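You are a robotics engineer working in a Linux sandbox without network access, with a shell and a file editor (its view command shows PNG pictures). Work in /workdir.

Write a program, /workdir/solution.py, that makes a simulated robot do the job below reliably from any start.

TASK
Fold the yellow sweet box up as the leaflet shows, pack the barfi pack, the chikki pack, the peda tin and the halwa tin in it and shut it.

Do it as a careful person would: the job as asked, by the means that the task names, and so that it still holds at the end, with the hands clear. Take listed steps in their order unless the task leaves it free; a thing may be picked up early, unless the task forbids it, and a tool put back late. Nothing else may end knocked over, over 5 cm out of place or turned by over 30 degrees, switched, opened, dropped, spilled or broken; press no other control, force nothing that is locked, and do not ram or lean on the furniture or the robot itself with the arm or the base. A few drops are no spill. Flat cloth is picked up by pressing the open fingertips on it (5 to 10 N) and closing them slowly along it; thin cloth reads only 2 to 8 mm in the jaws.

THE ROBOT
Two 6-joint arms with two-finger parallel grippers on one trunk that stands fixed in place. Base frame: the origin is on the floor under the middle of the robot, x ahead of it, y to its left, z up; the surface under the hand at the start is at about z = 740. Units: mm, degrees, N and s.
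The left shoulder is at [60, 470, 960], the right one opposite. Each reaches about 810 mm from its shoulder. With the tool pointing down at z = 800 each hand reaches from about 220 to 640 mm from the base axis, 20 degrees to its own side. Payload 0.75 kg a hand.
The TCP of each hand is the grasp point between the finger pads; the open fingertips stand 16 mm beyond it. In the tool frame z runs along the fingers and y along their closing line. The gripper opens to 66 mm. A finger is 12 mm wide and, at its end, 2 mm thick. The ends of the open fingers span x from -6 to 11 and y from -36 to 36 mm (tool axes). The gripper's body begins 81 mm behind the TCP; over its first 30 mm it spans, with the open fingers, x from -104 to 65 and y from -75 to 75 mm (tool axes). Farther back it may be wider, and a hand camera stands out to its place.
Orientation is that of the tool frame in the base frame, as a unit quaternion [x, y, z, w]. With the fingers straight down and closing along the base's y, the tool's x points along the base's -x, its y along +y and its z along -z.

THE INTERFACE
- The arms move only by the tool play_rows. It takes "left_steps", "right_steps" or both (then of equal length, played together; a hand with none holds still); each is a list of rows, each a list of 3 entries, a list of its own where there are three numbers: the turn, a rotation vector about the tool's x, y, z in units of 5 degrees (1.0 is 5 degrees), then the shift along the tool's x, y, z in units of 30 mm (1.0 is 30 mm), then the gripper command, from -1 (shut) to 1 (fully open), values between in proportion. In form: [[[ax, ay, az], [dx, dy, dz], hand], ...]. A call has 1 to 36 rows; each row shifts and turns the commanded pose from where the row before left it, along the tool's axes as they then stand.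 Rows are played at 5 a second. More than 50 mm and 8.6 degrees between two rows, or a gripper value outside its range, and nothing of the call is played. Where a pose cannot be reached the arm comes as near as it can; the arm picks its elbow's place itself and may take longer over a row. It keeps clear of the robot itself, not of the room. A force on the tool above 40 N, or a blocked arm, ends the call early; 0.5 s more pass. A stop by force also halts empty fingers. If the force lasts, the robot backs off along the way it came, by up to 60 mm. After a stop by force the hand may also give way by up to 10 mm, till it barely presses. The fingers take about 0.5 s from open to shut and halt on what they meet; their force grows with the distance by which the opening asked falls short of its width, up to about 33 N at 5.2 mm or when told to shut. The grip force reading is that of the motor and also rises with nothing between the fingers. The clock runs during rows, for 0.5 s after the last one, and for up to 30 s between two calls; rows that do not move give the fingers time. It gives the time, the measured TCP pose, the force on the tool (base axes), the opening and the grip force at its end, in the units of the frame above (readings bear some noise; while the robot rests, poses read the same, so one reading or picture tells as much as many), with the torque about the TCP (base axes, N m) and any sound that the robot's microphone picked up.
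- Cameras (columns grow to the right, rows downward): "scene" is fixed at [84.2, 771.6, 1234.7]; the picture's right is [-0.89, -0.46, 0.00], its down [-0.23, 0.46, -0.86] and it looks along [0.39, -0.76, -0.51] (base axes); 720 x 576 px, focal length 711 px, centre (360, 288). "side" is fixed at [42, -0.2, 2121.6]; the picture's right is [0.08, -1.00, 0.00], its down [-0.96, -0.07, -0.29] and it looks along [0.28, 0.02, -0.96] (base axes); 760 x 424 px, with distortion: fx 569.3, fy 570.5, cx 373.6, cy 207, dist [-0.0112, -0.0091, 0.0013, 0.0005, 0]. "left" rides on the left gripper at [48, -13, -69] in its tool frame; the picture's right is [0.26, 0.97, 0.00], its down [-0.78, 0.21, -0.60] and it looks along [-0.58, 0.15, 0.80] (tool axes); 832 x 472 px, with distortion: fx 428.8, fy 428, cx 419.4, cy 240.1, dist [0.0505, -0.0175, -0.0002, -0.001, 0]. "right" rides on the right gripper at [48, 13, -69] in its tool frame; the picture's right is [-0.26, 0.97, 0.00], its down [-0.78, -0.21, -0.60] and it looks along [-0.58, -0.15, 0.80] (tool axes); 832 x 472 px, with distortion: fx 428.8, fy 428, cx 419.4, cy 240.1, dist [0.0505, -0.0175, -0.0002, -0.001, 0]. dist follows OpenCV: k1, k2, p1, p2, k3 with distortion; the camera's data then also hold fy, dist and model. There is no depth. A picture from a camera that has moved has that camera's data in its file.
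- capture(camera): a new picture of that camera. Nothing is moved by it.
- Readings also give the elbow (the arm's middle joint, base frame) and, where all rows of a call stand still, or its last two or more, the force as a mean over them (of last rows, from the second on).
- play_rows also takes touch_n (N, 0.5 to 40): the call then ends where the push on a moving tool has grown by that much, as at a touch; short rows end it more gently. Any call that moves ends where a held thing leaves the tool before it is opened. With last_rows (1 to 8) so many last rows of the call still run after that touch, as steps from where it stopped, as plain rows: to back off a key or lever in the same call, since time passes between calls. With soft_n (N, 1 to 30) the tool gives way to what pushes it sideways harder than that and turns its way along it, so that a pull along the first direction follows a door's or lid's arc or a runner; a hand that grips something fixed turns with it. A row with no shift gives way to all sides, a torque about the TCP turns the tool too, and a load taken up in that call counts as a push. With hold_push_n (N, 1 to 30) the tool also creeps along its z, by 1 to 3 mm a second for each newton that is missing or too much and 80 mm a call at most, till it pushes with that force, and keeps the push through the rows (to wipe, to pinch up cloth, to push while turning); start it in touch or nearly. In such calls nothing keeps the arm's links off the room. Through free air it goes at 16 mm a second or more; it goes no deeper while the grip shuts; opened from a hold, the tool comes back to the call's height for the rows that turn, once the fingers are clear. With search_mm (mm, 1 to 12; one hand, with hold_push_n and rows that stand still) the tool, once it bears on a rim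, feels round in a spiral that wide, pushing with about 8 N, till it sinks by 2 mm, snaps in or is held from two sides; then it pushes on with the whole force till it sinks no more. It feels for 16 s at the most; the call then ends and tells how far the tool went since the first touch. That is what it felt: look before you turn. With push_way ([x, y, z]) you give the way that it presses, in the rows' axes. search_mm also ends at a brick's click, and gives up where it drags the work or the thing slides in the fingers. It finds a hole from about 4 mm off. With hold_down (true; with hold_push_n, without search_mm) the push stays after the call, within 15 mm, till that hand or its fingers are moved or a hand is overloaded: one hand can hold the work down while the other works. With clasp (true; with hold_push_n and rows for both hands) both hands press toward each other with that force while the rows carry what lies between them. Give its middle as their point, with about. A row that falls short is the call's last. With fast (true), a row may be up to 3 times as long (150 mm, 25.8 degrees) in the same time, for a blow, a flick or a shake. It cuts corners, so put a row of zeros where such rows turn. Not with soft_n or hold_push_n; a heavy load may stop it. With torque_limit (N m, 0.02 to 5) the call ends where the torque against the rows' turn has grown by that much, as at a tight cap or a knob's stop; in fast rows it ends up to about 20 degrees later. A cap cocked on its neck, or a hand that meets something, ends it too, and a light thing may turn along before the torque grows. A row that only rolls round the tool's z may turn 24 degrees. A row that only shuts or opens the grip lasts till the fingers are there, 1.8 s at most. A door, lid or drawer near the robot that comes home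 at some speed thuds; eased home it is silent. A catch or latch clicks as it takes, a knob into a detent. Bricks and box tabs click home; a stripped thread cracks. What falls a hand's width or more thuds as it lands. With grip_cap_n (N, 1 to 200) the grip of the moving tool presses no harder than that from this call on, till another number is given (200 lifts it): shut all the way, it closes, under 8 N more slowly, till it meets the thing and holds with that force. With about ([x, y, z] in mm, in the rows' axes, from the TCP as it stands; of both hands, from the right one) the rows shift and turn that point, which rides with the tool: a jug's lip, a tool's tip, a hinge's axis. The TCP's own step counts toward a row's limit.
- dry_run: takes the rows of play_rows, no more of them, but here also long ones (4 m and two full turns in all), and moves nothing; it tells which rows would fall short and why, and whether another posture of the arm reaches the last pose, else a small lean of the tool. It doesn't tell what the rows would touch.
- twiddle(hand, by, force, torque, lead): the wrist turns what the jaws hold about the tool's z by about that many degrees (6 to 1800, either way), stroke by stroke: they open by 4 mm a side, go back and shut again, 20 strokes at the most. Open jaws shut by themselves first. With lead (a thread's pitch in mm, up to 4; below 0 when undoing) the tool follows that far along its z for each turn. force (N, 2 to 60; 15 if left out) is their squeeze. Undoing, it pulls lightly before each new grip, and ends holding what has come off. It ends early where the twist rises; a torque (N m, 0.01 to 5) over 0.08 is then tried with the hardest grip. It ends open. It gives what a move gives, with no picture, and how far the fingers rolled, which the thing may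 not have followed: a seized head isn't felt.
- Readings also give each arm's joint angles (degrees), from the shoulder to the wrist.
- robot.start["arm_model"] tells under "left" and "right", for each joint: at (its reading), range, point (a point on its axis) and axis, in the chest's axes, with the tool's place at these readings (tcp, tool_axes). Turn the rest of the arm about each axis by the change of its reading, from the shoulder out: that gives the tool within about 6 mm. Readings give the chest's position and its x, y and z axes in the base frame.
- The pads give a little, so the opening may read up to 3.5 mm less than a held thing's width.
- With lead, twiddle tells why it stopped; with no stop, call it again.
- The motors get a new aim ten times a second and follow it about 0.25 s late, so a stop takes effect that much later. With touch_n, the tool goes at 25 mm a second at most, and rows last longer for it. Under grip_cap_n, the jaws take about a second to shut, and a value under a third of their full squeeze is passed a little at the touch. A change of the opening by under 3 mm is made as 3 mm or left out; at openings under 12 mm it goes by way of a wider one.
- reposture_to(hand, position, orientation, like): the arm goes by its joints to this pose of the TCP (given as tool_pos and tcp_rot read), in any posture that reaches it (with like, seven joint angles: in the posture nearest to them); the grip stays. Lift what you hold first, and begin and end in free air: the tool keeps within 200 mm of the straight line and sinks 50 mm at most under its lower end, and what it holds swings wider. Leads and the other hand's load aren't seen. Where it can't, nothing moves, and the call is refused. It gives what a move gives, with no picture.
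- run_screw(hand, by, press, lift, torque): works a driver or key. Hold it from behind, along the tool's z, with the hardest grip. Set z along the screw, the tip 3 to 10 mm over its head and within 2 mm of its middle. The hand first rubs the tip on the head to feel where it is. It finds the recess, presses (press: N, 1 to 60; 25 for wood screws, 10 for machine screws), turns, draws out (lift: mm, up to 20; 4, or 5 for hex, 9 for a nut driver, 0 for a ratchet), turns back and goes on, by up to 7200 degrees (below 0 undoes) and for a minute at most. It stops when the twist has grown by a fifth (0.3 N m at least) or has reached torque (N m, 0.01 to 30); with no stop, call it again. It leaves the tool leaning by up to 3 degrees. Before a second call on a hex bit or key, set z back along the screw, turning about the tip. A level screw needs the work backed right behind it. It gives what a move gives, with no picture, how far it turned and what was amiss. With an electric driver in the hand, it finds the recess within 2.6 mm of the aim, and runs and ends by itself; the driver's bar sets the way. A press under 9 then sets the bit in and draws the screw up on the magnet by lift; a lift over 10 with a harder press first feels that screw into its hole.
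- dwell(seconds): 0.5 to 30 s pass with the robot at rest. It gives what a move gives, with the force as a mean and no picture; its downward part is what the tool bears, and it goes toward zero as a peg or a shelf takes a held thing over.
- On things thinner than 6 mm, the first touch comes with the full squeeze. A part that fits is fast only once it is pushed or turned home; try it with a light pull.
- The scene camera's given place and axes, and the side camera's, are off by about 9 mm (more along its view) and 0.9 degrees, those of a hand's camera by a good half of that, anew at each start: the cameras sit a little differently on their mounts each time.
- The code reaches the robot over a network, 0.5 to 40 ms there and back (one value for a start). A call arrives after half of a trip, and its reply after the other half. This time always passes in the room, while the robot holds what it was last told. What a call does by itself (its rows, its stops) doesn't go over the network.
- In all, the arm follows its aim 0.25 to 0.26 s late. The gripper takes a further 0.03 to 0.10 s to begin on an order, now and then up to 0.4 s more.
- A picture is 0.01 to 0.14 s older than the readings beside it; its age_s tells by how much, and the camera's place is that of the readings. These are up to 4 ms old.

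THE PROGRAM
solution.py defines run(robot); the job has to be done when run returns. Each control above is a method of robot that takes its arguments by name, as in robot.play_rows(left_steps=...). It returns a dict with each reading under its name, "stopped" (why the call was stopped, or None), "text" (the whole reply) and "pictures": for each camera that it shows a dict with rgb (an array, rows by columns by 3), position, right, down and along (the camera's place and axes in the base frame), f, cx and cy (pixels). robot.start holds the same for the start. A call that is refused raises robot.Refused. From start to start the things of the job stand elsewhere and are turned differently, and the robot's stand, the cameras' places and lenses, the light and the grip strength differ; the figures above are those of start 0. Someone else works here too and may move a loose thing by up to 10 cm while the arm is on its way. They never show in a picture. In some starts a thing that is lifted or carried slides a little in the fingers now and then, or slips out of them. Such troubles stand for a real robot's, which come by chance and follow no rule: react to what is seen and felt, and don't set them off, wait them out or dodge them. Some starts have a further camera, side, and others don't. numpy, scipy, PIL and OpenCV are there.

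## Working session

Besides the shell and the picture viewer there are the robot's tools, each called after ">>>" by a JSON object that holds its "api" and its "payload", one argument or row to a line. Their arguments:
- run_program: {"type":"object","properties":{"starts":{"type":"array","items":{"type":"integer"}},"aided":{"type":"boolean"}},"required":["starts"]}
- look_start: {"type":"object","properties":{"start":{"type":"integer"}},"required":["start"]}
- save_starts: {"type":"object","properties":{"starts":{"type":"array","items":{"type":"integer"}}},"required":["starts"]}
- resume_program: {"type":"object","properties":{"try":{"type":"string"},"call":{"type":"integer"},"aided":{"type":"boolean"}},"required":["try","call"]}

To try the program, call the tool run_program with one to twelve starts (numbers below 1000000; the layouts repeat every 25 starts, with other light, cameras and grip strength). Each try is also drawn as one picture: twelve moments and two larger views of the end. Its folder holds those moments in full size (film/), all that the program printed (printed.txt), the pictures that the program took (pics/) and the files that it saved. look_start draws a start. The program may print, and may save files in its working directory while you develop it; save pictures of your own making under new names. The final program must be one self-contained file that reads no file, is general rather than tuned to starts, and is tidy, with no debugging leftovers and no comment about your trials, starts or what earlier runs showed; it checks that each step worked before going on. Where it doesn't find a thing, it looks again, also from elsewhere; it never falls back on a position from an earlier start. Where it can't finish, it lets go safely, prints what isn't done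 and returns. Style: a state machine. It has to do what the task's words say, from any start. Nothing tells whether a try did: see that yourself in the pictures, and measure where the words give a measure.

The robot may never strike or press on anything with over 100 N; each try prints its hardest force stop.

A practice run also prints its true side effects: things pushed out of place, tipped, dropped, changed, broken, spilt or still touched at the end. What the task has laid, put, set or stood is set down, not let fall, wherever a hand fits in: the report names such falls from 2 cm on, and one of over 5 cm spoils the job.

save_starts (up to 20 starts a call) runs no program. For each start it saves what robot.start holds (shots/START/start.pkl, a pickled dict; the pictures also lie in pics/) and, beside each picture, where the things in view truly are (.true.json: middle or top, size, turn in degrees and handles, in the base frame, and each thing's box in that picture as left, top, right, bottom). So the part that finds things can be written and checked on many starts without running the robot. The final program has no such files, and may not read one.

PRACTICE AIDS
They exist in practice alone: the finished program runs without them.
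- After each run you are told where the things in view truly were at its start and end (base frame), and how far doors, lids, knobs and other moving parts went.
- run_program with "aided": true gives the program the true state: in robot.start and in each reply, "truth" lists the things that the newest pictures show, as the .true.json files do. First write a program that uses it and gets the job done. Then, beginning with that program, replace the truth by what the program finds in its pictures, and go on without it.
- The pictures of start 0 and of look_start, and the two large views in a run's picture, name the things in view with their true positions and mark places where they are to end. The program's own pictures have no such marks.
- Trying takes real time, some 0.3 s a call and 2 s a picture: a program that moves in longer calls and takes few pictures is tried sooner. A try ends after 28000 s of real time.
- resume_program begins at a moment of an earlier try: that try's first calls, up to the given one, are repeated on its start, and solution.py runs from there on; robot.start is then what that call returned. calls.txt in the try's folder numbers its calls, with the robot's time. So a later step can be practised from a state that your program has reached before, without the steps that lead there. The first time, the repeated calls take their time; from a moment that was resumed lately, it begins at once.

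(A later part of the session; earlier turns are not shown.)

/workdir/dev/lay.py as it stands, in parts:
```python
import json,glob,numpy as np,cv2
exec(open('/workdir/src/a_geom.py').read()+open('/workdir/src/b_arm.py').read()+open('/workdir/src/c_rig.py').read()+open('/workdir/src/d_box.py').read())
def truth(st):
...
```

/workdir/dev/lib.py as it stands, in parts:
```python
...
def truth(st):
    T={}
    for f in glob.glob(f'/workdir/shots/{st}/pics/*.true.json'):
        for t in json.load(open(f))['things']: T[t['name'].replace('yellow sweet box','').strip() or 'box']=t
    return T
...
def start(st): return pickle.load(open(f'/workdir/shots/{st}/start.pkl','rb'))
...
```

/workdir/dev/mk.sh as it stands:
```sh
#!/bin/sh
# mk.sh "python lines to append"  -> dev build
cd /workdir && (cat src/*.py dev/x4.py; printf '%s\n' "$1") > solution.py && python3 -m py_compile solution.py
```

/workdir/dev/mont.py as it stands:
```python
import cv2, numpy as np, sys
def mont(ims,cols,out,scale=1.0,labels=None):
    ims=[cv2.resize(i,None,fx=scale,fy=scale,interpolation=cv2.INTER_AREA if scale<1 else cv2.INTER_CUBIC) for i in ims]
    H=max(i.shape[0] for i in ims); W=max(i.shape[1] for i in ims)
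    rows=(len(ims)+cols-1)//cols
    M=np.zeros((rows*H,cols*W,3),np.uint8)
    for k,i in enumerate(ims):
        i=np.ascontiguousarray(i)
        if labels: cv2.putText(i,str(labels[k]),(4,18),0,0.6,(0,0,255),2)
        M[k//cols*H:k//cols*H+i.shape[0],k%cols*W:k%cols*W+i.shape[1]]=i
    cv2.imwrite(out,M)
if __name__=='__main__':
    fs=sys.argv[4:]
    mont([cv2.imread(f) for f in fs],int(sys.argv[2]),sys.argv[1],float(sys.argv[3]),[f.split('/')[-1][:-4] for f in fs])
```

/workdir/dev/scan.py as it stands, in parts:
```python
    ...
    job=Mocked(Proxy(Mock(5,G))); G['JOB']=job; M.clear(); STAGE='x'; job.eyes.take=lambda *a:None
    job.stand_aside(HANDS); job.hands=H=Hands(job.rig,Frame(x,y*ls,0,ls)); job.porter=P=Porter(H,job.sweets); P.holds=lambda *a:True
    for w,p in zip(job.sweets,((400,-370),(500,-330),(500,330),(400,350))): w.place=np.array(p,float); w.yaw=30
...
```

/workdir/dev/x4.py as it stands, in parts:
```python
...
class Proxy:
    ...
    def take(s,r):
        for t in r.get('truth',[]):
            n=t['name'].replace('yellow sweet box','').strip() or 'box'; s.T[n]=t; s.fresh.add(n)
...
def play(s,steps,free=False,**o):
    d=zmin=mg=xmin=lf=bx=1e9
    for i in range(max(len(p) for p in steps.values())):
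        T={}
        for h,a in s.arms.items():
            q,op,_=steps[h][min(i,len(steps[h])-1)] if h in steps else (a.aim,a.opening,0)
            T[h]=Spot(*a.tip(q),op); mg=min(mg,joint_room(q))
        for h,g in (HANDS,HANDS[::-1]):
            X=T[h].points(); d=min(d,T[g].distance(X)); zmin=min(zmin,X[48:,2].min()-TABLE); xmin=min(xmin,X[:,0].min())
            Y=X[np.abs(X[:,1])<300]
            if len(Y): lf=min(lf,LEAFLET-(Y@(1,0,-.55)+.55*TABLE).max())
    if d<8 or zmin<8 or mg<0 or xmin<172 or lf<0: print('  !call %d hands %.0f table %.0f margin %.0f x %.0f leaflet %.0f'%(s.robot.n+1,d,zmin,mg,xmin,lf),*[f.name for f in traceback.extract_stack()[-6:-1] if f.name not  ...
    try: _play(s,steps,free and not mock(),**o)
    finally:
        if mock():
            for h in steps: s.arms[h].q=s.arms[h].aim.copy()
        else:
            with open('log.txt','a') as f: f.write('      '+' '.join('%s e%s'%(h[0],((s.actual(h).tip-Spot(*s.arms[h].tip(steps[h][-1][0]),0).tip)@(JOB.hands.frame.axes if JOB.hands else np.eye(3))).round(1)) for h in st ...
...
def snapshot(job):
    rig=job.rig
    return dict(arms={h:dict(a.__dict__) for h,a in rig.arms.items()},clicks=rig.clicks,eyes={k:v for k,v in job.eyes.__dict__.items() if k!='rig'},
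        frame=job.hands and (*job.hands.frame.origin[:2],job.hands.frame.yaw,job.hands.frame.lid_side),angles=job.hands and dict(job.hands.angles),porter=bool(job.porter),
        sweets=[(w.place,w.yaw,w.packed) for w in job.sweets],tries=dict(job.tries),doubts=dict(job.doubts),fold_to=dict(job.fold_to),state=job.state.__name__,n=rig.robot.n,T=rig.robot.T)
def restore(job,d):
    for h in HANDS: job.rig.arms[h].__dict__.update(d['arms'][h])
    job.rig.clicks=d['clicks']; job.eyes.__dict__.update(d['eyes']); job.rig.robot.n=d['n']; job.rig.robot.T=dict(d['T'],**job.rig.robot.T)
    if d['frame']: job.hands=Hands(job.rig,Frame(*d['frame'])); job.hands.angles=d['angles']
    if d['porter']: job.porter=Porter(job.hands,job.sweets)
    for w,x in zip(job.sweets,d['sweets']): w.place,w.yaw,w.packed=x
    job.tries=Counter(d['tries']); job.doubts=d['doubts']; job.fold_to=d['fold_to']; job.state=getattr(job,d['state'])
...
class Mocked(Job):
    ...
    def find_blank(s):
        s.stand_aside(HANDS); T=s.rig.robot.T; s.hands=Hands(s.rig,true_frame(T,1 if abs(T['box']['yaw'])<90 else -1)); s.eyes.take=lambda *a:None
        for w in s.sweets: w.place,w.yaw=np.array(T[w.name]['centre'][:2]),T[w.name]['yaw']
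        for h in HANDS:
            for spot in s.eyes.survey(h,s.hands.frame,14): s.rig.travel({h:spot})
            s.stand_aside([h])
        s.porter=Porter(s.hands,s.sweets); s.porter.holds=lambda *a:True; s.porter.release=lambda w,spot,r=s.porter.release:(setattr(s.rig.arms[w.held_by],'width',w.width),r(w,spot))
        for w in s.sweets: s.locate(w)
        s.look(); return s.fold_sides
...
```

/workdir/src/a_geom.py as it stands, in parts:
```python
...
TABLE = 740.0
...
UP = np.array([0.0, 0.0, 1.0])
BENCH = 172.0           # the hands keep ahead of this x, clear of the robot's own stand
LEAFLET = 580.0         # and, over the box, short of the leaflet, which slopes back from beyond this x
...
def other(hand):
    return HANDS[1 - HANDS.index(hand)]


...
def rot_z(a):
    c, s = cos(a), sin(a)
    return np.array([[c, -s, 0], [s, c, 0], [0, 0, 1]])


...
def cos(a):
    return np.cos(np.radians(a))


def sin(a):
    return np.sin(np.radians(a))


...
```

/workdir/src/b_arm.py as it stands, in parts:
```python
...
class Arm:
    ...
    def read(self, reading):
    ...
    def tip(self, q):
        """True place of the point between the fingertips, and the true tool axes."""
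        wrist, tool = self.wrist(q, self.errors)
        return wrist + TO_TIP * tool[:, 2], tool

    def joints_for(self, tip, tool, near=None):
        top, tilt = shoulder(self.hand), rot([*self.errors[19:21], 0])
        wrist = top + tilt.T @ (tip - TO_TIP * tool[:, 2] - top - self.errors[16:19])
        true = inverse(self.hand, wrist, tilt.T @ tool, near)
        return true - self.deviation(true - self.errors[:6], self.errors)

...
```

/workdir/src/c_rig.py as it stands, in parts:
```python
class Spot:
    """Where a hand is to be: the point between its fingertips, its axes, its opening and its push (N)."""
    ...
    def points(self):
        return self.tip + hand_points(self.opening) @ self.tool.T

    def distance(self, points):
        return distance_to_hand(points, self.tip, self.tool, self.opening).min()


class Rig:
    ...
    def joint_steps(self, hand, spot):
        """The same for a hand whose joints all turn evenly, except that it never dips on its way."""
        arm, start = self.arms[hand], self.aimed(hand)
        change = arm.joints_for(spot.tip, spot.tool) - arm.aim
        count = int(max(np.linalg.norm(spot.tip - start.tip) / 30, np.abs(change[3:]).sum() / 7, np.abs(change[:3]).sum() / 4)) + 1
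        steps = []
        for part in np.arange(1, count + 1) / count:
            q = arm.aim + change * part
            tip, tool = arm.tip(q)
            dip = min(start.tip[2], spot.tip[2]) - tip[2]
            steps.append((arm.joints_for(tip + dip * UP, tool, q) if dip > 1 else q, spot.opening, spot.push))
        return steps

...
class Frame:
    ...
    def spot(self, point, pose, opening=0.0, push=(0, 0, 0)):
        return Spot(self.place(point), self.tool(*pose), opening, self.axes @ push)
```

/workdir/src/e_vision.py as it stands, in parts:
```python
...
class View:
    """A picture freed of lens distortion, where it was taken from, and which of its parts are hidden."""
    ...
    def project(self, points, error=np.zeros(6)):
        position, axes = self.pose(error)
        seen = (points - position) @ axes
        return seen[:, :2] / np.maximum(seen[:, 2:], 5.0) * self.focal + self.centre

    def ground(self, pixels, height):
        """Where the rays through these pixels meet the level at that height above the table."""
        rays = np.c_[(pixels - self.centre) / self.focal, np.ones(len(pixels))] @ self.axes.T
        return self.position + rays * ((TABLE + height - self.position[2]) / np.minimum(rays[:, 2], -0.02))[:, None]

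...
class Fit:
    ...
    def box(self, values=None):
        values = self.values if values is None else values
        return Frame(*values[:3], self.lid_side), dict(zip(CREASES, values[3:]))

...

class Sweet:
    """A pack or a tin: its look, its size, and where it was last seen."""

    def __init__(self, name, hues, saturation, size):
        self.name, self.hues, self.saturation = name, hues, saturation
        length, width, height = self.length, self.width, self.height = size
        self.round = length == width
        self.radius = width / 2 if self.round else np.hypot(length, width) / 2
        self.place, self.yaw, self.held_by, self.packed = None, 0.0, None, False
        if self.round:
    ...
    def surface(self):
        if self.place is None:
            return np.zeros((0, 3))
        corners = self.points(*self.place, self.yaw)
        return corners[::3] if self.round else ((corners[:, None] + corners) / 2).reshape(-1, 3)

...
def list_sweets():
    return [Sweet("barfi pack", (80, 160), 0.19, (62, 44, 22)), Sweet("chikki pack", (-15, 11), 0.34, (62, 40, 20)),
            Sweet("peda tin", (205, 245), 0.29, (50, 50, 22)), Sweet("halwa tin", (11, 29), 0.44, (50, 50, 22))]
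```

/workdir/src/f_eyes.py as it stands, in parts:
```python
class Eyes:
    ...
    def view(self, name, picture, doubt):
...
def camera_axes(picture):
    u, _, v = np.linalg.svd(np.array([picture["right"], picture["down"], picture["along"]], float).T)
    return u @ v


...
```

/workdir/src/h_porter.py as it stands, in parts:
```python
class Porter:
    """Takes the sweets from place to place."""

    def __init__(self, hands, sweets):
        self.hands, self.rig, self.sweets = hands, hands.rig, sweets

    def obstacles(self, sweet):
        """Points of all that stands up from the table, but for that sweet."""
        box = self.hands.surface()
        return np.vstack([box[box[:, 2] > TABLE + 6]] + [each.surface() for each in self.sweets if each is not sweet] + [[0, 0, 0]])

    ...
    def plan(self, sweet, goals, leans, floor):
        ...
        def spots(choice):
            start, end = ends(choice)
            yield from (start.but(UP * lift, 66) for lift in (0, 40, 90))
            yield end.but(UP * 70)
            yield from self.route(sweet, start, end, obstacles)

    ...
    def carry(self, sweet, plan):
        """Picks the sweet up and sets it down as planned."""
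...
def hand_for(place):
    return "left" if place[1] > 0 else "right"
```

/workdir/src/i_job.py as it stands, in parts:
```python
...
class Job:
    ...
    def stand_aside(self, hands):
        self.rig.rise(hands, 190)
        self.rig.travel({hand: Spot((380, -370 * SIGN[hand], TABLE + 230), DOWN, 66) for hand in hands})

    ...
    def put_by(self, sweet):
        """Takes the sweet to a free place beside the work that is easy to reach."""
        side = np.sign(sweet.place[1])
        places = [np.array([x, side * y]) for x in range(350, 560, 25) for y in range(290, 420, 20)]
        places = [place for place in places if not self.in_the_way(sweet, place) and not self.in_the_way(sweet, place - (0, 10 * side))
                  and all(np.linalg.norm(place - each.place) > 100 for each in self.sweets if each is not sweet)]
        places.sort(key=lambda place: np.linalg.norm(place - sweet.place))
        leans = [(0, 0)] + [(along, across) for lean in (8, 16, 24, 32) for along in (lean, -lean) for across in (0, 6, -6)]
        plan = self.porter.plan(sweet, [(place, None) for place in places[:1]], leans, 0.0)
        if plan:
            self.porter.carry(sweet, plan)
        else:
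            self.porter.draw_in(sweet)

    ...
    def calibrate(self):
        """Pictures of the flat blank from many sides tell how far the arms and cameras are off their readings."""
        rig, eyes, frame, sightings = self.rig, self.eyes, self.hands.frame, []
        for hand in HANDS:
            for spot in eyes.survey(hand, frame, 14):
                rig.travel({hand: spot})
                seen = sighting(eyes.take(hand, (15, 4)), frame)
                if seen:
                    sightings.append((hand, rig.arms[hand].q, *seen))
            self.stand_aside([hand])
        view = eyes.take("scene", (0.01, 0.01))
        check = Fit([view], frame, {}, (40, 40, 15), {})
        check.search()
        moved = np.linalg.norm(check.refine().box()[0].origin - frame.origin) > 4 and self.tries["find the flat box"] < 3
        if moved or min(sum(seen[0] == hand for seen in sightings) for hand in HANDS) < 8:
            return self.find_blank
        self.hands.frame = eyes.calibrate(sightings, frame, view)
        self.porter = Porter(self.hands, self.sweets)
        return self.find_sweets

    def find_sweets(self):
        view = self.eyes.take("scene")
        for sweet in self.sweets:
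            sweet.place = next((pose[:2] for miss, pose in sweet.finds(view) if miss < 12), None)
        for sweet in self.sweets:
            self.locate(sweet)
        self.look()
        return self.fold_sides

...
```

```bash
cd /workdir; python3 - <<'EOF'
p='src/c_rig.py'; s=open(p).read()
s=s.replace('''            tip, tool = arm.tip(q)
            dip = min(start.tip[2], spot.tip[2]) - tip[2]
            steps.append((arm.joints_for(tip + dip * UP, tool, q) if dip > 1 else q, spot.opening, spot.push))''','''            passed = Spot(*arm.tip(q), spot.opening)
            short = np.maximum((BENCH + 5 - passed.points()[:, 0].min(), 0, min(start.tip[2], spot.tip[2]) - passed.tip[2]), 0)
            steps.append((arm.joints_for(passed.tip + short, passed.tool, q) if short.max() > 1 else q, spot.opening, spot.push))''')
s=s.replace("except that it never dips on its way.","except that it keeps its height and keeps off the stand.")
open(p,'w').write(s)
p='dev/x4.py'; s=open(p).read()
s=s.replace("mg<0 or","mg<-4.5 or")
s=s.replace("if d<8 or","if d<6 or")
open(p,'w').write(s)
EOF
sh dev/mk.sh ""; time (seq 0 24 | xargs -P2 -I{} sh -c 'timeout 200 python3 dev/mock.py {} > /tmp/mock{}.txt 2>&1'); for i in $(seq 0 24); do echo "-- $i"; cut -c1-150 /tmp/mock$i.txt | head -12; done
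```

```text
-- 0
  !call 38 hands 516 table 45 margin 43 x 270 leaflet -45 peer approach travel
  !call 39 hands 526 table 45 margin 44 x 204 leaflet -39 peer approach travel
  !call 264 hands -30 table 98 margin 32 x 206 leaflet 96 work pack carry
  !call 265 hands -29 table 97 margin 33 x 206 leaflet 207 work pack carry
  !call 266 hands -29 table 83 margin 30 x 206 leaflet 199 work pack carry
  !call 267 hands -29 table 83 margin 30 x 206 leaflet 199 carry <lambda> release
  !call 268 hands -21 table 123 margin 19 x 206 leaflet 235 pack look rise
  !call 269 hands -24 table 152 margin 21 x 215 leaflet 235 pack look travel
  !call 274 hands 135 table 122 margin 42 x 265 leaflet -3 peer approach travel
  !call 276 hands 288 table 45 margin 43 x 297 leaflet -45 peer peer approach
  !call 277 hands 288 table 45 margin 43 x 297 leaflet -45 carry approach rise
  !call 278 hands 292 table 125 margin 3 x 297 leaflet -51 carry approach travel
-- 1
pick put_by peda tin [383. 247.] [350. 290.]
  !call 276 hands 411 table 80 margin 26 x 297 leaflet -32 pack carry approach
  !call 277 hands 421 table 80 margin 31 x 297 leaflet -32 work pack carry
  !call 278 hands 95 table 98 margin 34 x 273 leaflet -22 work pack carry
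  !call 292 hands -13 table 98 margin 13 x 275 leaflet 141 work pack carry
  !call 293 hands -12 table 97 margin 13 x 330 leaflet 141 work pack carry
  !call 294 hands -6 table 83 margin 11 x 330 leaflet 141 work pack carry
  !call 295 hands -14 table 83 margin 11 x 330 leaflet 141 carry <lambda> release
  !call 296 hands -15 table 121 margin -4 x 326 leaflet 141 pack look rise
  !call 297 hands -11 table 152 margin -2 x 297 leaflet 168 pack look travel
DONE 338 t=0 {'bring the box to its place of work': 3}
-- 2
  !call 38 hands 593 table 46 margin 44 x 274 leaflet -51 peer approach travel
  !call 39 hands 547 table 45 margin 44 x 308 leaflet -51 peer approach travel
  !call 40 hands 538 table 44 margin 44 x 202 leaflet -51 peer approach travel
  !call 41 hands 543 table 45 margin 44 x 202 leaflet -51 find_blank look rise
  !call 42 hands 504 table 53 margin 48 x 206 leaflet -30 find_blank look travel
  !call 259 hands 89 table 122 margin 34 x 205 leaflet -9 peer approach travel
  !call 260 hands 294 table 46 margin 34 x 205 leaflet -51 peer peer approach
  !call 261 hands 294 table 46 margin 34 x 205 leaflet -51 carry approach rise
  !call 262 hands 217 table 122 margin 3 x 205 leaflet -29 carry approach travel
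  !call 264 hands 223 table 36 margin 4 x 205 leaflet -119 put_by carry approach
  !call 265 hands 223 table 36 margin 4 x 205 leaflet -117 put_by put_by carry
  !call 266 hands 216 table 55 margin 6 x 205 leaflet -103 put_by put_by carry
-- 3
pick put_by peda tin [430. 362.] [425. 390.]
  !call 276 hands 279 table 80 margin 20 x 206 leaflet -40 pack carry approach
  !call 277 hands 282 table 80 margin 26 x 206 leaflet -29 work pack carry
  !call 278 hands -29 table 98 margin 29 x 206 leaflet -19 work pack carry
  !call 279 hands -29 table 97 margin 33 x 206 leaflet 207 work pack carry
  !call 280 hands -29 table 83 margin 30 x 206 leaflet 199 work pack carry
  !call 281 hands -29 table 83 margin 30 x 206 leaflet 199 carry <lambda> release
  !call 282 hands -21 table 123 margin 19 x 206 leaflet 235 pack look rise
  !call 283 hands -24 table 152 margin 21 x 215 leaflet 235 pack look travel
DONE 341 t=0 {'bring the box to its place of work': 3}
-- 4
  !call 264 hands -30 table 98 margin 32 x 206 leaflet 96 work pack carry
  !call 265 hands -28 table 97 margin 33 x 206 leaflet 207 work pack carry
  !call 266 hands -28 table 83 margin 30 x 206 leaflet 199 work pack carry
  !call 267 hands -28 table 83 margin 30 x 206 leaflet 199 carry <lambda> release
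  !call 268 hands -21 table 123 margin 19 x 206 leaflet 235 pack look rise
  !call 269 hands -25 table 152 margin 21 x 215 leaflet 235 pack look travel
DONE 326 t=0 {'bring the box to its place of work': 3}
-- 5
pick put_by halwa tin [342. 288.] [350. 390.]
  !call 275 hands -30 table 98 margin 32 x 205 leaflet 69 work pack carry
  !call 276 hands -28 table 97 margin 33 x 205 leaflet 207 work pack carry
  !call 277 hands -28 table 83 margin 30 x 205 leaflet 199 work pack carry
  !call 278 hands -28 table 83 margin 30 x 205 leaflet 199 carry <lambda> release
  !call 279 hands -21 table 123 margin 19 x 205 leaflet 235 pack look rise
  !call 280 hands -25 table 152 margin 21 x 215 leaflet 235 pack look travel
DONE 337 t=0 {'bring the box to its place of work': 3}
-- 6
pick put_by peda tin [360. 347.] [350. 390.]
pick put_by halwa tin [334. 253.] [475. 370.]
  !call 289 hands -22 table 98 margin 32 x 205 leaflet 213 work pack carry
  !call 290 hands -28 table 97 margin 33 x 205 leaflet 207 work pack carry
  !call 291 hands -28 table 83 margin 30 x 205 leaflet 199 work pack carry
  !call 292 hands -28 table 83 margin 30 x 205 leaflet 199 carry <lambda> release
  !call 293 hands -20 table 122 margin 19 x 205 leaflet 235 pack look rise
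  !call 294 hands -24 table 151 margin 21 x 214 leaflet 236 pack look travel
DONE 351 t=0 {'bring the box to its place of work': 3}
-- 7
pick put_by peda tin [383. 248.] [375. 390.]
pick put_by halwa tin [255. 262.] [475. 370.]
  !call 289 hands -30 table 98 margin 32 x 205 leaflet 113 work pack carry
  !call 290 hands -29 table 97 margin 33 x 205 leaflet 207 work pack carry
  !call 291 hands -29 table 83 margin 30 x 205 leaflet 199 work pack carry
  !call 292 hands -29 table 83 margin 30 x 205 leaflet 199 carry <lambda> release
  !call 293 hands -20 table 122 margin 19 x 205 leaflet 235 pack look rise
  !call 294 hands -24 table 152 margin 21 x 214 leaflet 236 pack look travel
DONE 351 t=0 {'bring the box to its place of work': 3}
-- 8
  !call 262 hands 307 table 80 margin 19 x 204 leaflet -57 pack carry approach
  !call 263 hands 310 table 80 margin 24 x 204 leaflet -57 work pack carry
  !call 264 hands -27 table 98 margin 28 x 204 leaflet -47 work pack carry
  !call 265 hands -28 table 97 margin 33 x 204 leaflet 207 work pack carry
  !call 266 hands -28 table 83 margin 30 x 204 leaflet 199 work pack carry
  !call 267 hands -28 table 83 margin 30 x 204 leaflet 199 carry <lambda> release
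  !call 268 hands -20 table 122 margin 19 x 204 leaflet 235 pack look rise
  !call 269 hands -24 table 152 margin 21 x 214 leaflet 236 pack look travel
  !call 279 hands 399 table 82 margin 2 x 295 leaflet -83 pack carry approach
  !call 280 hands 411 table 82 margin 8 x 295 leaflet -83 work pack carry
  !call 281 hands 117 table 100 margin 8 x 295 leaflet -73 work pack carry
DONE 326 t=0 {'bring the box to its place of work': 3}
-- 9
pick put_by peda tin [435. 243.] [475. 370.]
  !call 264 hands 189 table 98 margin 9 x 297 leaflet -40 work pack carry
  !call 280 hands -29 table 98 margin 32 x 205 leaflet 142 work pack carry
  !call 281 hands -29 table 97 margin 33 x 205 leaflet 207 work pack carry
  !call 282 hands -29 table 83 margin 30 x 205 leaflet 199 work pack carry
  !call 283 hands -29 table 83 margin 30 x 205 leaflet 199 carry <lambda> release
  !call 284 hands -20 table 122 margin 19 x 205 leaflet 235 pack look rise
  !call 285 hands -23 table 152 margin 21 x 214 leaflet 237 pack look travel
  !call 314 hands 111 table 98 margin 33 x 270 leaflet -5 work pack carry
DONE 342 t=0 {'bring the box to its place of work': 3}
-- 10
pick put_by halwa tin [334. 274.] [350. 390.]
  !call 276 hands -30 table 98 margin 16 x 205 leaflet 2 work pack carry
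  !call 277 hands -27 table 97 margin 33 x 205 leaflet 207 work pack carry
  !call 278 hands -27 table 83 margin 30 x 205 leaflet 199 work pack carry
  !call 279 hands -27 table 83 margin 30 x 205 leaflet 199 carry <lambda> release
  !call 280 hands -20 table 122 margin 19 x 205 leaflet 235 pack look rise
  !call 281 hands -24 table 152 margin 21 x 214 leaflet 235 pack look travel
DONE 338 t=0 {'bring the box to its place of work': 3}
-- 11
  !call 265 hands -29 table 98 margin 24 x 205 leaflet -27 work pack carry
  !call 266 hands -29 table 97 margin 33 x 205 leaflet 207 work pack carry
  !call 267 hands -29 table 83 margin 30 x 205 leaflet 199 work pack carry
  !call 268 hands -29 table 83 margin 30 x 205 leaflet 199 carry <lambda> release
  !call 269 hands -20 table 121 margin 19 x 205 leaflet 235 pack look rise
  !call 270 hands -23 table 151 margin 21 x 214 leaflet 236 pack look travel
  !call 294 hands 347 table 44 margin 44 x 296 leaflet -25 peer peer approach
  !call 295 hands 346 table 44 margin 44 x 296 leaflet -25 carry approach rise
  !call 296 hands 291 table 124 margin 10 x 296 leaflet -16 carry approach travel
  !call 297 hands 289 table 37 margin 8 x 296 leaflet -105 put_by carry approach
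  !call 298 hands 311 table 37 margin 8 x 296 leaflet -97 put_by put_by carry
  !call 299 hands 306 table 55 margin 12 x 296 leaflet -69 put_by put_by carry
-- 12
pick put_by peda tin [468. 346.] [475. 370.]
pick put_by halwa tin [276. 226.] [350. 390.]
  !call 288 hands -30 table 98 margin 32 x 205 leaflet 126 work pack carry
  !call 289 hands -28 table 97 margin 33 x 205 leaflet 207 work pack carry
  !call 290 hands -28 table 83 margin 30 x 205 leaflet 199 work pack carry
  !call 291 hands -28 table 83 margin 30 x 205 leaflet 199 carry <lambda> release
  !call 292 hands -21 table 122 margin 19 x 205 leaflet 235 pack look rise
  !call 293 hands -24 table 152 margin 21 x 214 leaflet 235 pack look travel
DONE 350 t=0 {'bring the box to its place of work': 3}
-- 13
  !call 38 hands 635 table 44 margin 46 x 213 leaflet -20 peer approach travel
  !call 40 hands 635 table 44 margin 46 x 258 leaflet -20 find_blank look rise
pick put_by chikki pack [ 358. -345.] [ 400. -390.]
  !call 292 hands -11 table 98 margin 13 x 315 leaflet 142 work pack carry
  !call 293 hands -11 table 97 margin 13 x 330 leaflet 142 work pack carry
  !call 294 hands -4 table 83 margin 11 x 330 leaflet 142 work pack carry
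  !call 295 hands -14 table 83 margin 11 x 330 leaflet 142 carry <lambda> release
  !call 296 hands -15 table 121 margin -4 x 326 leaflet 142 pack look rise
  !call 297 hands -11 table 152 margin -2 x 296 leaflet 169 pack look travel
  !call 304 hands 486 table 45 margin 45 x 296 leaflet -20 peer peer approach
  !call 305 hands 486 table 45 margin 45 x 296 leaflet -20 carry approach rise
  !call 308 hands 603 table 59 margin 14 x 296 leaflet -54 pack carry approach
-- 14
pick put_by peda tin [493. 300.] [525. 310.]
  !call 278 hands -28 table 98 margin 12 x 205 leaflet -37 work pack carry
  !call 279 hands -28 table 97 margin 33 x 205 leaflet 207 work pack carry
  !call 280 hands -28 table 83 margin 30 x 205 leaflet 199 work pack carry
  !call 281 hands -28 table 83 margin 30 x 205 leaflet 199 carry <lambda> release
  !call 282 hands -20 table 122 margin 19 x 205 leaflet 235 pack look rise
  !call 283 hands -24 table 152 margin 21 x 214 leaflet 236 pack look travel
DONE 340 t=0 {'bring the box to its place of work': 3}
-- 15
pick put_by peda tin [269. 257.] [400. 390.]
  !call 274 hands -30 table 98 margin 32 x 206 leaflet 78 work pack carry
  !call 275 hands -29 table 97 margin 33 x 206 leaflet 207 work pack carry
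  !call 276 hands -29 table 83 margin 30 x 206 leaflet 199 work pack carry
  !call 277 hands -29 table 83 margin 30 x 206 leaflet 199 carry <lambda> release
  !call 278 hands -21 table 123 margin 19 x 206 leaflet 235 pack look rise
  !call 279 hands -24 table 152 margin 21 x 215 leaflet 235 pack look travel
DONE 336 t=0 {'bring the box to its place of work': 3}
-- 16
pick put_by peda tin [421. 297.] [475. 370.]
  !call 279 hands -30 table 98 margin 32 x 205 leaflet 84 work pack carry
  !call 280 hands -28 table 97 margin 33 x 205 leaflet 207 work pack carry
  !call 281 hands -28 table 83 margin 30 x 205 leaflet 199 work pack carry
  !call 282 hands -28 table 83 margin 30 x 205 leaflet 199 carry <lambda> release
  !call 283 hands -21 table 122 margin 19 x 205 leaflet 235 pack look rise
  !call 284 hands -24 table 152 margin 21 x 214 leaflet 236 pack look travel
  !call 312 hands 342 table 80 margin 3 x 296 leaflet -51 pack carry approach
  !call 313 hands 360 table 80 margin 13 x 296 leaflet -40 work pack carry
  !call 314 hands 110 table 98 margin 16 x 270 leaflet -30 work pack carry
DONE 342 t=0 {'bring the box to its place of work': 3}
-- 17
pick put_by barfi pack [ 412. -322.] [ 400. -390.]
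  !call 279 hands 433 table 79 margin 8 x 297 leaflet -17 put_by carry approach
  !call 280 hands 441 table 79 margin 15 x 297 leaflet -17 put_by put_by carry
  !call 281 hands 396 table 97 margin 19 x 297 leaflet -7 put_by put_by carry
pick put_by chikki pack [ 653. -400.] [ 550. -390.]
  !call 309 hands -10 table 98 margin 13 x 330 leaflet 57 work pack carry
  !call 310 hands -11 table 97 margin 13 x 330 leaflet 141 work pack carry
  !call 311 hands -5 table 83 margin 11 x 330 leaflet 141 work pack carry
  !call 312 hands -14 table 83 margin 11 x 330 leaflet 141 carry <lambda> release
  !call 313 hands -15 table 121 margin -4 x 326 leaflet 141 pack look rise
  !call 314 hands -11 table 152 margin -2 x 297 leaflet 168 pack look travel
  !call 325 hands 502 table 80 margin 19 x 297 leaflet -37 pack carry approach
-- 18
  !call 265 hands -30 table 98 margin 32 x 206 leaflet 14 work pack carry
  !call 266 hands -28 table 97 margin 33 x 206 leaflet 207 work pack carry
  !call 267 hands -28 table 83 margin 30 x 206 leaflet 199 work pack carry
  !call 268 hands -28 table 83 margin 30 x 206 leaflet 199 carry <lambda> release
  !call 269 hands -21 table 123 margin 19 x 206 leaflet 235 pack look rise
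  !call 270 hands -24 table 152 margin 21 x 215 leaflet 234 pack look travel
DONE 327 t=0 {'bring the box to its place of work': 3}
-- 19
pick put_by halwa tin [378. 230.] [375. 290.]
  !call 293 hands -10 table 98 margin 13 x 330 leaflet 75 work pack carry
  !call 294 hands -12 table 97 margin 13 x 330 leaflet 141 work pack carry
  !call 295 hands -5 table 83 margin 11 x 330 leaflet 141 work pack carry
  !call 296 hands -14 table 83 margin 11 x 330 leaflet 141 carry <lambda> release
  !call 297 hands -15 table 121 margin -4 x 326 leaflet 141 pack look rise
  !call 298 hands -11 table 152 margin -2 x 297 leaflet 168 pack look travel
DONE 339 t=0 {'bring the box to its place of work': 3}
-- 20
pick put_by peda tin [412. 337.] [400. 390.]
  !call 277 hands -29 table 98 margin 32 x 205 leaflet 46 work pack carry
  !call 278 hands -29 table 97 margin 33 x 205 leaflet 207 work pack carry
  !call 279 hands -29 table 83 margin 30 x 205 leaflet 199 work pack carry
  !call 280 hands -29 table 83 margin 30 x 205 leaflet 199 carry <lambda> release
  !call 281 hands -20 table 121 margin 19 x 205 leaflet 235 pack look rise
  !call 282 hands -24 table 151 margin 21 x 215 leaflet 236 pack look travel
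  !call 309 hands 431 table 80 margin 5 x 296 leaflet -27 pack carry approach
  !call 310 hands 446 table 80 margin 15 x 296 leaflet -27 work pack carry
  !call 311 hands 108 table 98 margin 18 x 270 leaflet -21 work pack carry
DONE 339 t=0 {'bring the box to its place of work': 3}
-- 21
pick put_by peda tin [336. 309.] [350. 410.]
pick put_by halwa tin [435. 345.] [475. 370.]
  !call 290 hands -29 table 98 margin 32 x 205 leaflet 59 work pack carry
  !call 291 hands -29 table 97 margin 33 x 205 leaflet 207 work pack carry
  !call 292 hands -29 table 83 margin 30 x 205 leaflet 199 work pack carry
  !call 293 hands -29 table 83 margin 30 x 205 leaflet 199 carry <lambda> release
  !call 294 hands -20 table 122 margin 19 x 205 leaflet 235 pack look rise
  !call 295 hands -24 table 151 margin 21 x 214 leaflet 236 pack look travel
DONE 352 t=0 {'bring the box to its place of work': 3}
-- 22
pick put_by barfi pack [ 353. -371.] [ 350. -390.]
  !call 294 hands -12 table 98 margin 13 x 308 leaflet 143 work pack carry
  !call 295 hands -12 table 97 margin 13 x 330 leaflet 143 work pack carry
  !call 296 hands -5 table 83 margin 11 x 330 leaflet 143 work pack carry
  !call 297 hands -13 table 83 margin 11 x 330 leaflet 143 carry <lambda> release
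  !call 298 hands -15 table 122 margin -4 x 326 leaflet 143 pack look rise
  !call 299 hands -11 table 153 margin -2 x 296 leaflet 169 pack look travel
  !call 310 hands 486 table 80 margin 3 x 296 leaflet -53 pack carry approach
  !call 311 hands 499 table 80 margin 12 x 296 leaflet -42 work pack carry
  !call 312 hands 205 table 98 margin 16 x 270 leaflet -32 work pack carry
DONE 340 t=0 {'bring the box to its place of work': 3}
-- 23
pick put_by peda tin [483. 292.] [525. 310.]
pick put_by halwa tin [294. 324.] [350. 390.]
  !call 286 hands -32 table 98 margin 32 x 206 leaflet 78 work pack carry
  !call 287 hands -28 table 97 margin 33 x 206 leaflet 207 work pack carry
  !call 288 hands -28 table 83 margin 30 x 206 leaflet 199 work pack carry
  !call 289 hands -28 table 83 margin 30 x 206 leaflet 199 carry <lambda> release
  !call 290 hands -21 table 130 margin 19 x 206 leaflet 235 pack look rise
  !call 291 hands -24 table 152 margin 21 x 215 leaflet 235 pack look travel
DONE 348 t=0 {'bring the box to its place of work': 3}
-- 24
pick put_by peda tin [403. 358.] [400. 390.]
pick put_by halwa tin [282. 283.] [500. 350.]
  !call 287 hands -28 table 98 margin 32 x 205 leaflet 145 work pack carry
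  !call 288 hands -29 table 97 margin 33 x 205 leaflet 207 work pack carry
  !call 289 hands -29 table 83 margin 30 x 205 leaflet 199 work pack carry
  !call 290 hands -29 table 83 margin 30 x 205 leaflet 199 carry <lambda> release
  !call 291 hands -20 table 122 margin 19 x 205 leaflet 235 pack look rise
  !call 292 hands -24 table 152 margin 21 x 215 leaflet 235 pack look travel
DONE 349 t=0 {'bring the box to its place of work': 3}
real	1m49.038s
user	3m29.082s
sys	0m1.192s
```

```bash
cd /workdir; cat dev/lib.py; cat > /tmp/lf.py <<'EOF'
exec(open('/workdir/dev/lib.py').read())
def sv(st):
    p=start(st)['pictures']['scene']; return View(p,np.array(p['position'],float),camera_axes(p),(1,1))
def quad(x,y,yaw,w,l,s,z=0):
    P=np.array([(0,w/2,0),(0,-w/2,0),(l*cos(s),-w/2,l*sin(s)),(l*cos(s),w/2,l*sin(s))]); return P@rot_z(yaw).T+(x,y,TABLE+z)
for st,px in ((0,[(184,321),(342,192),(252,27),(45,95)]),(1,[(437,237),(561,355),(697,135),(527,81)])):
    v=sv(st); r=least_squares(lambda a:(v.project(quad(*a))-px).ravel(),(650,0,0,300,280,60)); print(st,r.x.round(1),r.fun.round(1))
EOF
python3 /tmp/lf.py
```

```text
import sys,glob,json,pickle,time; sys.path.insert(0,'/workdir/dev')
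from mont import mont
exec(''.join(open(f).read() for f in sorted(glob.glob('/workdir/src/*.py'))))
np.set_printoptions(precision=2,suppress=True,linewidth=200)
def truth(st):
    T={}
    for f in glob.glob(f'/workdir/shots/{st}/pics/*.true.json'):
        for t in json.load(open(f))['things']: T[t['name'].replace('yellow sweet box','').strip() or 'box']=t
    return T
def tframe(T):
    b=T['box']; yaw=b['yaw']; s=1 if abs(yaw)<90 else -1
    return Frame(b['centre'][0],b['centre'][1],yaw if s>0 else wrap(yaw+180),s)
def start(st): return pickle.load(open(f'/workdir/shots/{st}/start.pkl','rb'))
def overlay(fit,k,scale=1):
    v=fit.views[k]; im=v.rgb[...,::-1].copy(); im[v.hidden>0]*=(1.6,.7,.7); im=cv2.resize(im.clip(0,255).astype('u1'),None,fx=scale,fy=scale,interpolation=cv2.INTER_CUBIC)
    px=list(fit.pixels(FINE,fit.values))[k]; S=lambda p:np.round(((p+.5)*scale-.5)*8).astype('i4')
    ch,n,o=fit.edges(v,px,4)
    for loop in FINE.loops:
        for p in px[loop]:
            if np.abs(p).max()<2000: cv2.circle(im,tuple(map(int,S(p))),2,(255,255,255),-1,shift=3)
    for c,oo in zip(ch,o):
        p=(px[c]+px[FINE.next[c]])/2; cv2.circle(im,tuple(map(int,S(p))),9,(0,255,0) if abs(oo)<1 else (255,200,0) if abs(oo)<3 else (0,0,255),-1,shift=3)
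    return im
0 [631.9 -17.    2.3 445.9 308.4  59.4] [ 0.8 -0.8 -0.9  0.8  1.  -0.6 -0.9  0.6]
1 [692.4  44.1  -3.9 438.3 305.   62.1] [ 1.7  0.8 -1.3 -0.7  1.3  0.1 -1.7 -0. ]
```

```bash
cd /workdir; cat > /tmp/lf.py <<'EOF'
exec(open('/workdir/dev/lib.py').read())
def sv(st):
    p=start(st)['pictures']['scene']; return View(p,np.array(p['position'],float),camera_axes(p),(1,1))
ims=[]
for st,a in ((0,(631.9,-17,2.3,445.9,308.4,59.4)),(1,(692.4,44.1,-3.9,438.3,305,62.1))):
    v=sv(st); u,w=np.meshgrid(np.linspace(.5,-.5,440)*a[3],np.linspace(1,0,305)*a[4])
    P=np.c_[w.ravel()*cos(a[5]),u.ravel(),w.ravel()*sin(a[5])]@rot_z(a[2]).T+(a[0],a[1],TABLE)
    px=v.project(P).reshape(305,440,2).astype('f4'); im=cv2.remap(v.rgb,px[...,0],px[...,1],1); ims.append(im[...,::-1])
    y=cv2.remap(v.yellow,px[...,0],px[...,1],0); n,l,s,c=cv2.connectedComponentsWithStats(cv2.dilate(y,np.ones((5,5))))
    print([(round(220-x),round(305-yy),a) for (x,yy),a in zip(c[1:],s[1:,4]) if a>200])
cv2.imwrite('v/m.png',np.hstack(ims))
EOF
python3 /tmp/lf.py
```

```text
[(64, 235, np.int32(717)), (-33, 240, np.int32(230)), (160, 221, np.int32(2675)), (-54, 230, np.int32(292)), (-125, 225, np.int32(315)), (-67, 166, np.int32(617)), (-159, 146, np.int32(2980)), (192, 155, np.int32(393)), (-50, 136, np.int32(636)), (155, 131, np.int32(264)), (134, 131, np.int32(321)), (44, 120, np.int32(685)), (110, 53, np.int32(5516)), (-101, 46, np.int32(4705))]
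[(49, 244, np.int32(260)), (155, 224, np.int32(2476)), (68, 231, np.int32(253)), (-125, 228, np.int32(271)), (-67, 169, np.int32(560)), (-158, 151, np.int32(2805)), (192, 155, np.int32(300)), (-50, 139, np.int32(552)), (43, 120, np.int32(555)), (112, 50, np.int32(5541)), (-99, 46, np.int32(4780))][ WARN:0@0.300] global loadsave.cpp:1063 imwrite_ Unsupported depth image for selected encoder is fallbacked to CV_8U.
```

View /workdir/v/m.png

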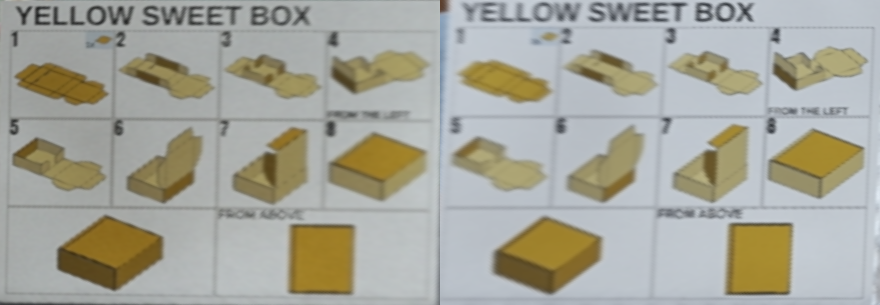

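```bash
cd /workdir; python3 - <<'EOF'
p='src/e_vision.py'; s=open(p).read()
s=s.replace('''class Sweet:
''','''def find_leaflet(view):
    """Points all over the sloping leaflet, placed by the two large pictures at its foot; none if these are not seen."""
    _, _, stats, centres = cv2.connectedComponentsWithStats(view.yellow)
    marks = [(area, mark) for area, mark in zip(stats[:, 4], view.ground(centres, 43)) if area > 100 and mark[0] > LEAFLET]
    pairs = [(min(area, second_area), left, right) for (area, left), (second_area, right) in itertools.permutations(marks, 2)
             if abs(np.linalg.norm(left - right) - 211) < 20 and left[1] - right[1] > 180]
    if not pairs:
        return np.zeros((0, 3))
    _, left, right = max(pairs, key=lambda pair: pair[0])
    across = (left - right) / np.linalg.norm(left - right)
    upwards = cos(60) * np.cross(across, UP) + sin(60) * UP
    return np.array([(left + right) / 2 + a * across + u * upwards for a in np.linspace(-235, 225, 20) for u in np.linspace(-48, 260, 13)])


class Sweet:
''')
open(p,'w').write(s)
EOF
cat > /tmp/lf.py <<'EOF'
exec(open('/workdir/dev/lib.py').read())
for st in range(25):
    p=start(st)['pictures']['scene']; v=View(p,np.array(p['position'],float),camera_axes(p),(1,1)); L=find_leaflet(v); T=truth(st)
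    print(st,L[[0,-13],:2].round().tolist() if len(L) else None,[round(np.linalg.norm(L-T[w.name]['centre'],axis=1).min()) for w in list_sweets()] if len(L) else '')
EOF
python3 /tmp/lf.py
```

```text
0 [[630.0, -244.0], [633.0, 216.0]] [233, 172, 97, 259]
1 [[668.0, -185.0], [712.0, 273.0]] [339, 177, 325, 245]
2 [[1198.0, -644.0], [1158.0, -186.0]] [707, 467, 852, 877]
3 [[673.0, -200.0], [644.0, 259.0]] [275, 130, 238, 128]
4 [[634.0, -372.0], [719.0, 80.0]] [262, 161, 271, 330]
5 [[600.0, -114.0], [711.0, 333.0]] [392, 220, 191, 348]
6 [[714.0, -254.0], [712.0, 206.0]] [336, 397, 379, 381]
7 [[639.0, -326.0], [601.0, 133.0]] [369, 207, 247, 369]
8 [[665.0, -242.0], [655.0, 218.0]] [237, 110, 84, 224]
9 [[653.0, -282.0], [722.0, 173.0]] [146, 227, 296, 207]
10 [[597.0, -323.0], [658.0, 133.0]] [192, 114, 230, 353]
11 [[737.0, -421.0], [669.0, 34.0]] [343, 112, 285, 116]
12 [[778.0, -227.0], [601.0, 197.0]] [278, 358, 200, 327]
13 None 
14 [[690.0, -241.0], [679.0, 219.0]] [388, 167, 204, 300]
15 [[673.0, -378.0], [635.0, 80.0]] [408, 170, 407, 486]
16 [[632.0, -312.0], [651.0, 147.0]] [281, 173, 275, 124]
17 [[802.0, -302.0], [788.0, 158.0]] [391, 179, 349, 238]
18 [[639.0, -312.0], [658.0, 148.0]] [238, 103, 279, 254]
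19 [[696.0, -263.0], [662.0, 195.0]] [344, 381, 207, 286]
20 [[633.0, -279.0], [583.0, 178.0]] [289, 137, 233, 170]
21 [[600.0, -183.0], [658.0, 273.0]] [232, 171, 324, 234]
22 [[705.0, -293.0], [695.0, 167.0]] [360, 298, 335, 133]
23 [[590.0, -255.0], [608.0, 205.0]] [213, 112, 153, 336]
24 [[635.0, -439.0], [682.0, 19.0]] [103, 234, 439, 479]
```

```bash
cd /workdir; cat > /tmp/lf.py <<'EOF'
exec(open('/workdir/dev/lib.py').read())
fs=[]
for st in (2,13,24,11,12,4):
    p=start(st)['pictures']['scene']; v=View(p,np.array(p['position'],float),camera_axes(p),(1,1)); L=find_leaflet(v)
    im=v.rgb[...,::-1].copy(); im[v.yellow>0]=(0,255,255)
    for x in v.project(L): cv2.circle(im,tuple(x.astype(int)),2,(0,0,255),-1)
    cv2.imwrite(f'v/l{st}.png',im.astype('u1')); fs.append(f'v/l{st}.png')
    _, _, stats, centres = cv2.connectedComponentsWithStats(v.yellow)
    if st in(2,13): print(st,[(int(a),m[:2].round().tolist()) for a,m in zip(stats[:,4],v.ground(centres,43)) if a>100])
os_=__import__('os'); os_.system('python3 dev/mont.py v/m.png 3 0.55 '+' '.join(fs))
EOF
python3 /tmp/lf.py
```

```text
2 [(393856, [570.0, -213.0]), (164, [6761.0, -17251.0]), (139, [1786.0, -7204.0]), (1525, [1619.0, -2798.0]), (172, [1204.0, -889.0]), (193, [1194.0, -681.0]), (306, [1211.0, -516.0]), (663, [1192.0, -300.0]), (427, [911.0, -342.0]), (438, [908.0, -198.0]), (450, [909.0, -59.0]), (498, [928.0, 63.0]), (668, [728.0, 62.0]), (13527, [453.0, 223.0]), (1271, [752.0, 250.0]), (208, [465.0, 497.0]), (114, [549.0, 555.0])]
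13 [(393046, [552.0, -255.0]), (1460, [1528.0, -2760.0]), (543, [1117.0, -408.0]), (360, [835.0, -460.0]), (280, [843.0, -336.0]), (131, [1332.0, -309.0]), (320, [838.0, -180.0]), (366, [861.0, -59.0]), (598, [653.0, -62.0]), (1095, [683.0, 124.0]), (15861, [375.0, 209.0]), (172, [640.0, 435.0])]
```

View /workdir/v/m.png

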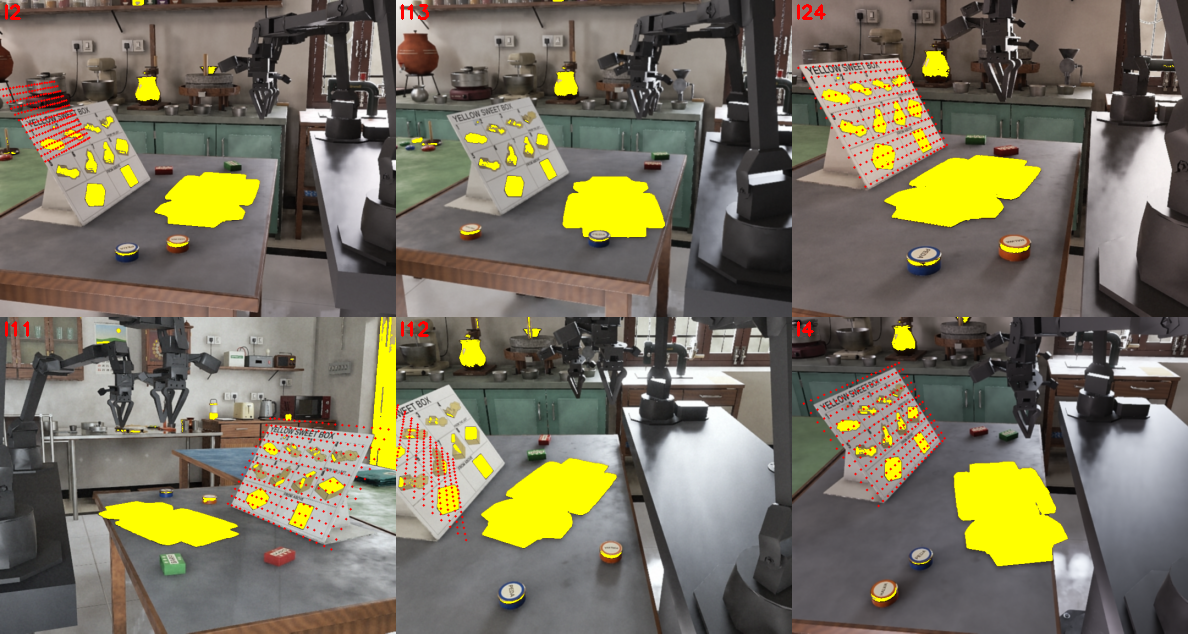

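```bash
cd /workdir; python3 - <<'EOF'
p='src/e_vision.py'; s=open(p).read()
s=s.replace("if area > 100 and mark[0] > LEAFLET]","if 100 < area < 5000 and LEAFLET < mark[0] < 900]")
s=s.replace("if abs(np.linalg.norm(left - right) - 211) < 20 and left[1] - right[1] > 180]","if 160 < left[1] - right[1] < 270 and abs(left[0] - right[0]) < 80]")
s=s.replace('''    across = (left - right) / np.linalg.norm(left - right)
    upwards = cos(60) * np.cross(across, UP) + sin(60) * UP
    return np.array([(left + right) / 2 + a * across + u * upwards for a in np.linspace(-235, 225, 20) for u in np.linspace(-48, 260, 13)])''','''    across = left - right
    upwards = cos(60) * np.cross(across, UP) + sin(60) * np.linalg.norm(across) * UP
    return np.array([right + a * across + u * upwards for a in np.linspace(-0.62, 1.57, 20) for u in np.linspace(-0.23, 1.23, 13)])''')
open(p,'w').write(s)

p='src/h_porter.py'; s=open(p).read()
s=s.replace('''    def __init__(self, hands, sweets):
        self.hands, self.rig, self.sweets = hands, hands.rig, sweets
''','''    def __init__(self, hands, sweets, leaflet):
        self.hands, self.rig, self.sweets, self.leaflet = hands, hands.rig, sweets, leaflet
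''').replace("[box[box[:, 2] > TABLE + 6]] + [each.surface() for each in self.sweets if each is not sweet] + [[0, 0, 0]])","[box[box[:, 2] > TABLE + 6], self.leaflet, [0, 0, 0]] + [each.surface() for each in self.sweets if each is not sweet])")
open(p,'w').write(s)

p='src/i_job.py'; s=open(p).read()
s=s.replace("self.porter = Porter(self.hands, self.sweets)\n        return self.find_sweets","return self.find_sweets")
s=s.replace('''        view = self.eyes.take("scene")
        for sweet in self.sweets:''','''        view = self.eyes.take("scene")
        self.porter = Porter(self.hands, self.sweets, find_leaflet(view))
        for sweet in self.sweets:''')
s=s.replace('''                    if plan:
                        self.porter.carry(sweet, plan)
                    else:''','''                    self.stand_aside([other(hand_for(sweet.place))])
                    if plan:
                        self.porter.carry(sweet, plan)
                    else:''')
open(p,'w').write(s)

p='dev/x4.py'; s=open(p).read()
s=s.replace("s.porter=Porter(s.hands,s.sweets);","p=s.rig.robot.start['pictures']['scene']; s.porter=Porter(s.hands,s.sweets,find_leaflet(View(p,np.array(p['position'],float),camera_axes(p),(1,1))));")
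s=s.replace("porter=bool(job.porter)","porter=job.porter and job.porter.leaflet").replace("if d['porter']: job.porter=Porter(job.hands,job.sweets)","if d['porter'] is not None: job.porter=Porter(job.hands,job.sweets,d['porter'])")
s=s.replace('''            Y=X[np.abs(X[:,1])<300]
            if len(Y): lf=min(lf,LEAFLET-(Y@(1,0,-.55)+.55*TABLE).max())''','''            if JOB.porter and len(JOB.porter.leaflet): lf=min(lf,T[h].distance(JOB.porter.leaflet))''').replace("lf<0:","lf<10:")
open(p,'w').write(s)
p='dev/scan.py'; s=open(p).read(); s=s.replace("Porter(H,job.sweets)","Porter(H,job.sweets,np.zeros((0,3)))"); open(p,'w').write(s)
EOF
cat > /tmp/lf.py <<'EOF'
exec(open('/workdir/dev/lib.py').read())
for st in range(25):
    p=start(st)['pictures']['scene']; v=View(p,np.array(p['position'],float),camera_axes(p),(1,1)); L=find_leaflet(v)
    print(st,*(L[[0,-13],:2].round().astype(int).ravel() if len(L) else [None]),end=' | ')
EOF
python3 /tmp/lf.py; sh dev/mk.sh ""; (seq 0 24 | xargs -P2 -I{} sh -c 'timeout 200 python3 dev/mock.py {} > /tmp/mock{}.txt 2>&1'); for i in $(seq 0 24); do grep -v -e "^pick" -e "^DONE" /tmp/mock$i.txt | cut -c1-150 | head -4 | sed "s/^/$i/"; grep -q DONE /tmp/mock$i.txt || echo $i notdone; done
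```

```text
0 631 -239 634 211 | 1 667 -194 712 281 | 2 692 -52 743 360 | 3 673 -201 644 259 | 4 640 -352 717 59 | 5 607 -95 708 313 | 6 713 -265 711 217 | 7 639 -315 603 122 | 8 666 -227 657 203 | 9 655 -274 722 166 | 10 600 -306 657 117 | 11 736 -407 673 20 | 12 591 -202 673 197 | 13 612 -174 680 234 | 14 689 -257 677 233 | 15 673 -384 634 85 | 16 632 -309 651 144 | 17 802 -304 787 159 | 18 641 -293 659 129 | 19 696 -264 661 195 | 20 632 -259 587 159 | 21 600 -181 657 271 | 22 703 -311 693 183 | 23 593 -238 609 188 | 24 635 -440 681 19 | 0  !call 282 hands 570 table 31 margin 3 x 314 leaflet 10 put_by carry approach
0  !call 285 hands 554 table 45 margin -5 x 314 leaflet 109 put_by put_by carry
0  !call 286 hands 565 table 31 margin -7 x 314 leaflet 107 put_by put_by carry
0  !call 287 hands 548 table 31 margin -7 x 314 leaflet 103 carry <lambda> release
```

```bash
cd /workdir; sed -i 's/            yield end.but(UP \* 70)/            yield from (end, end.but(UP * 70))/' src/h_porter.py; sh dev/mk.sh "UNTIL='fold_ears'"
```

```text
(no output)
```

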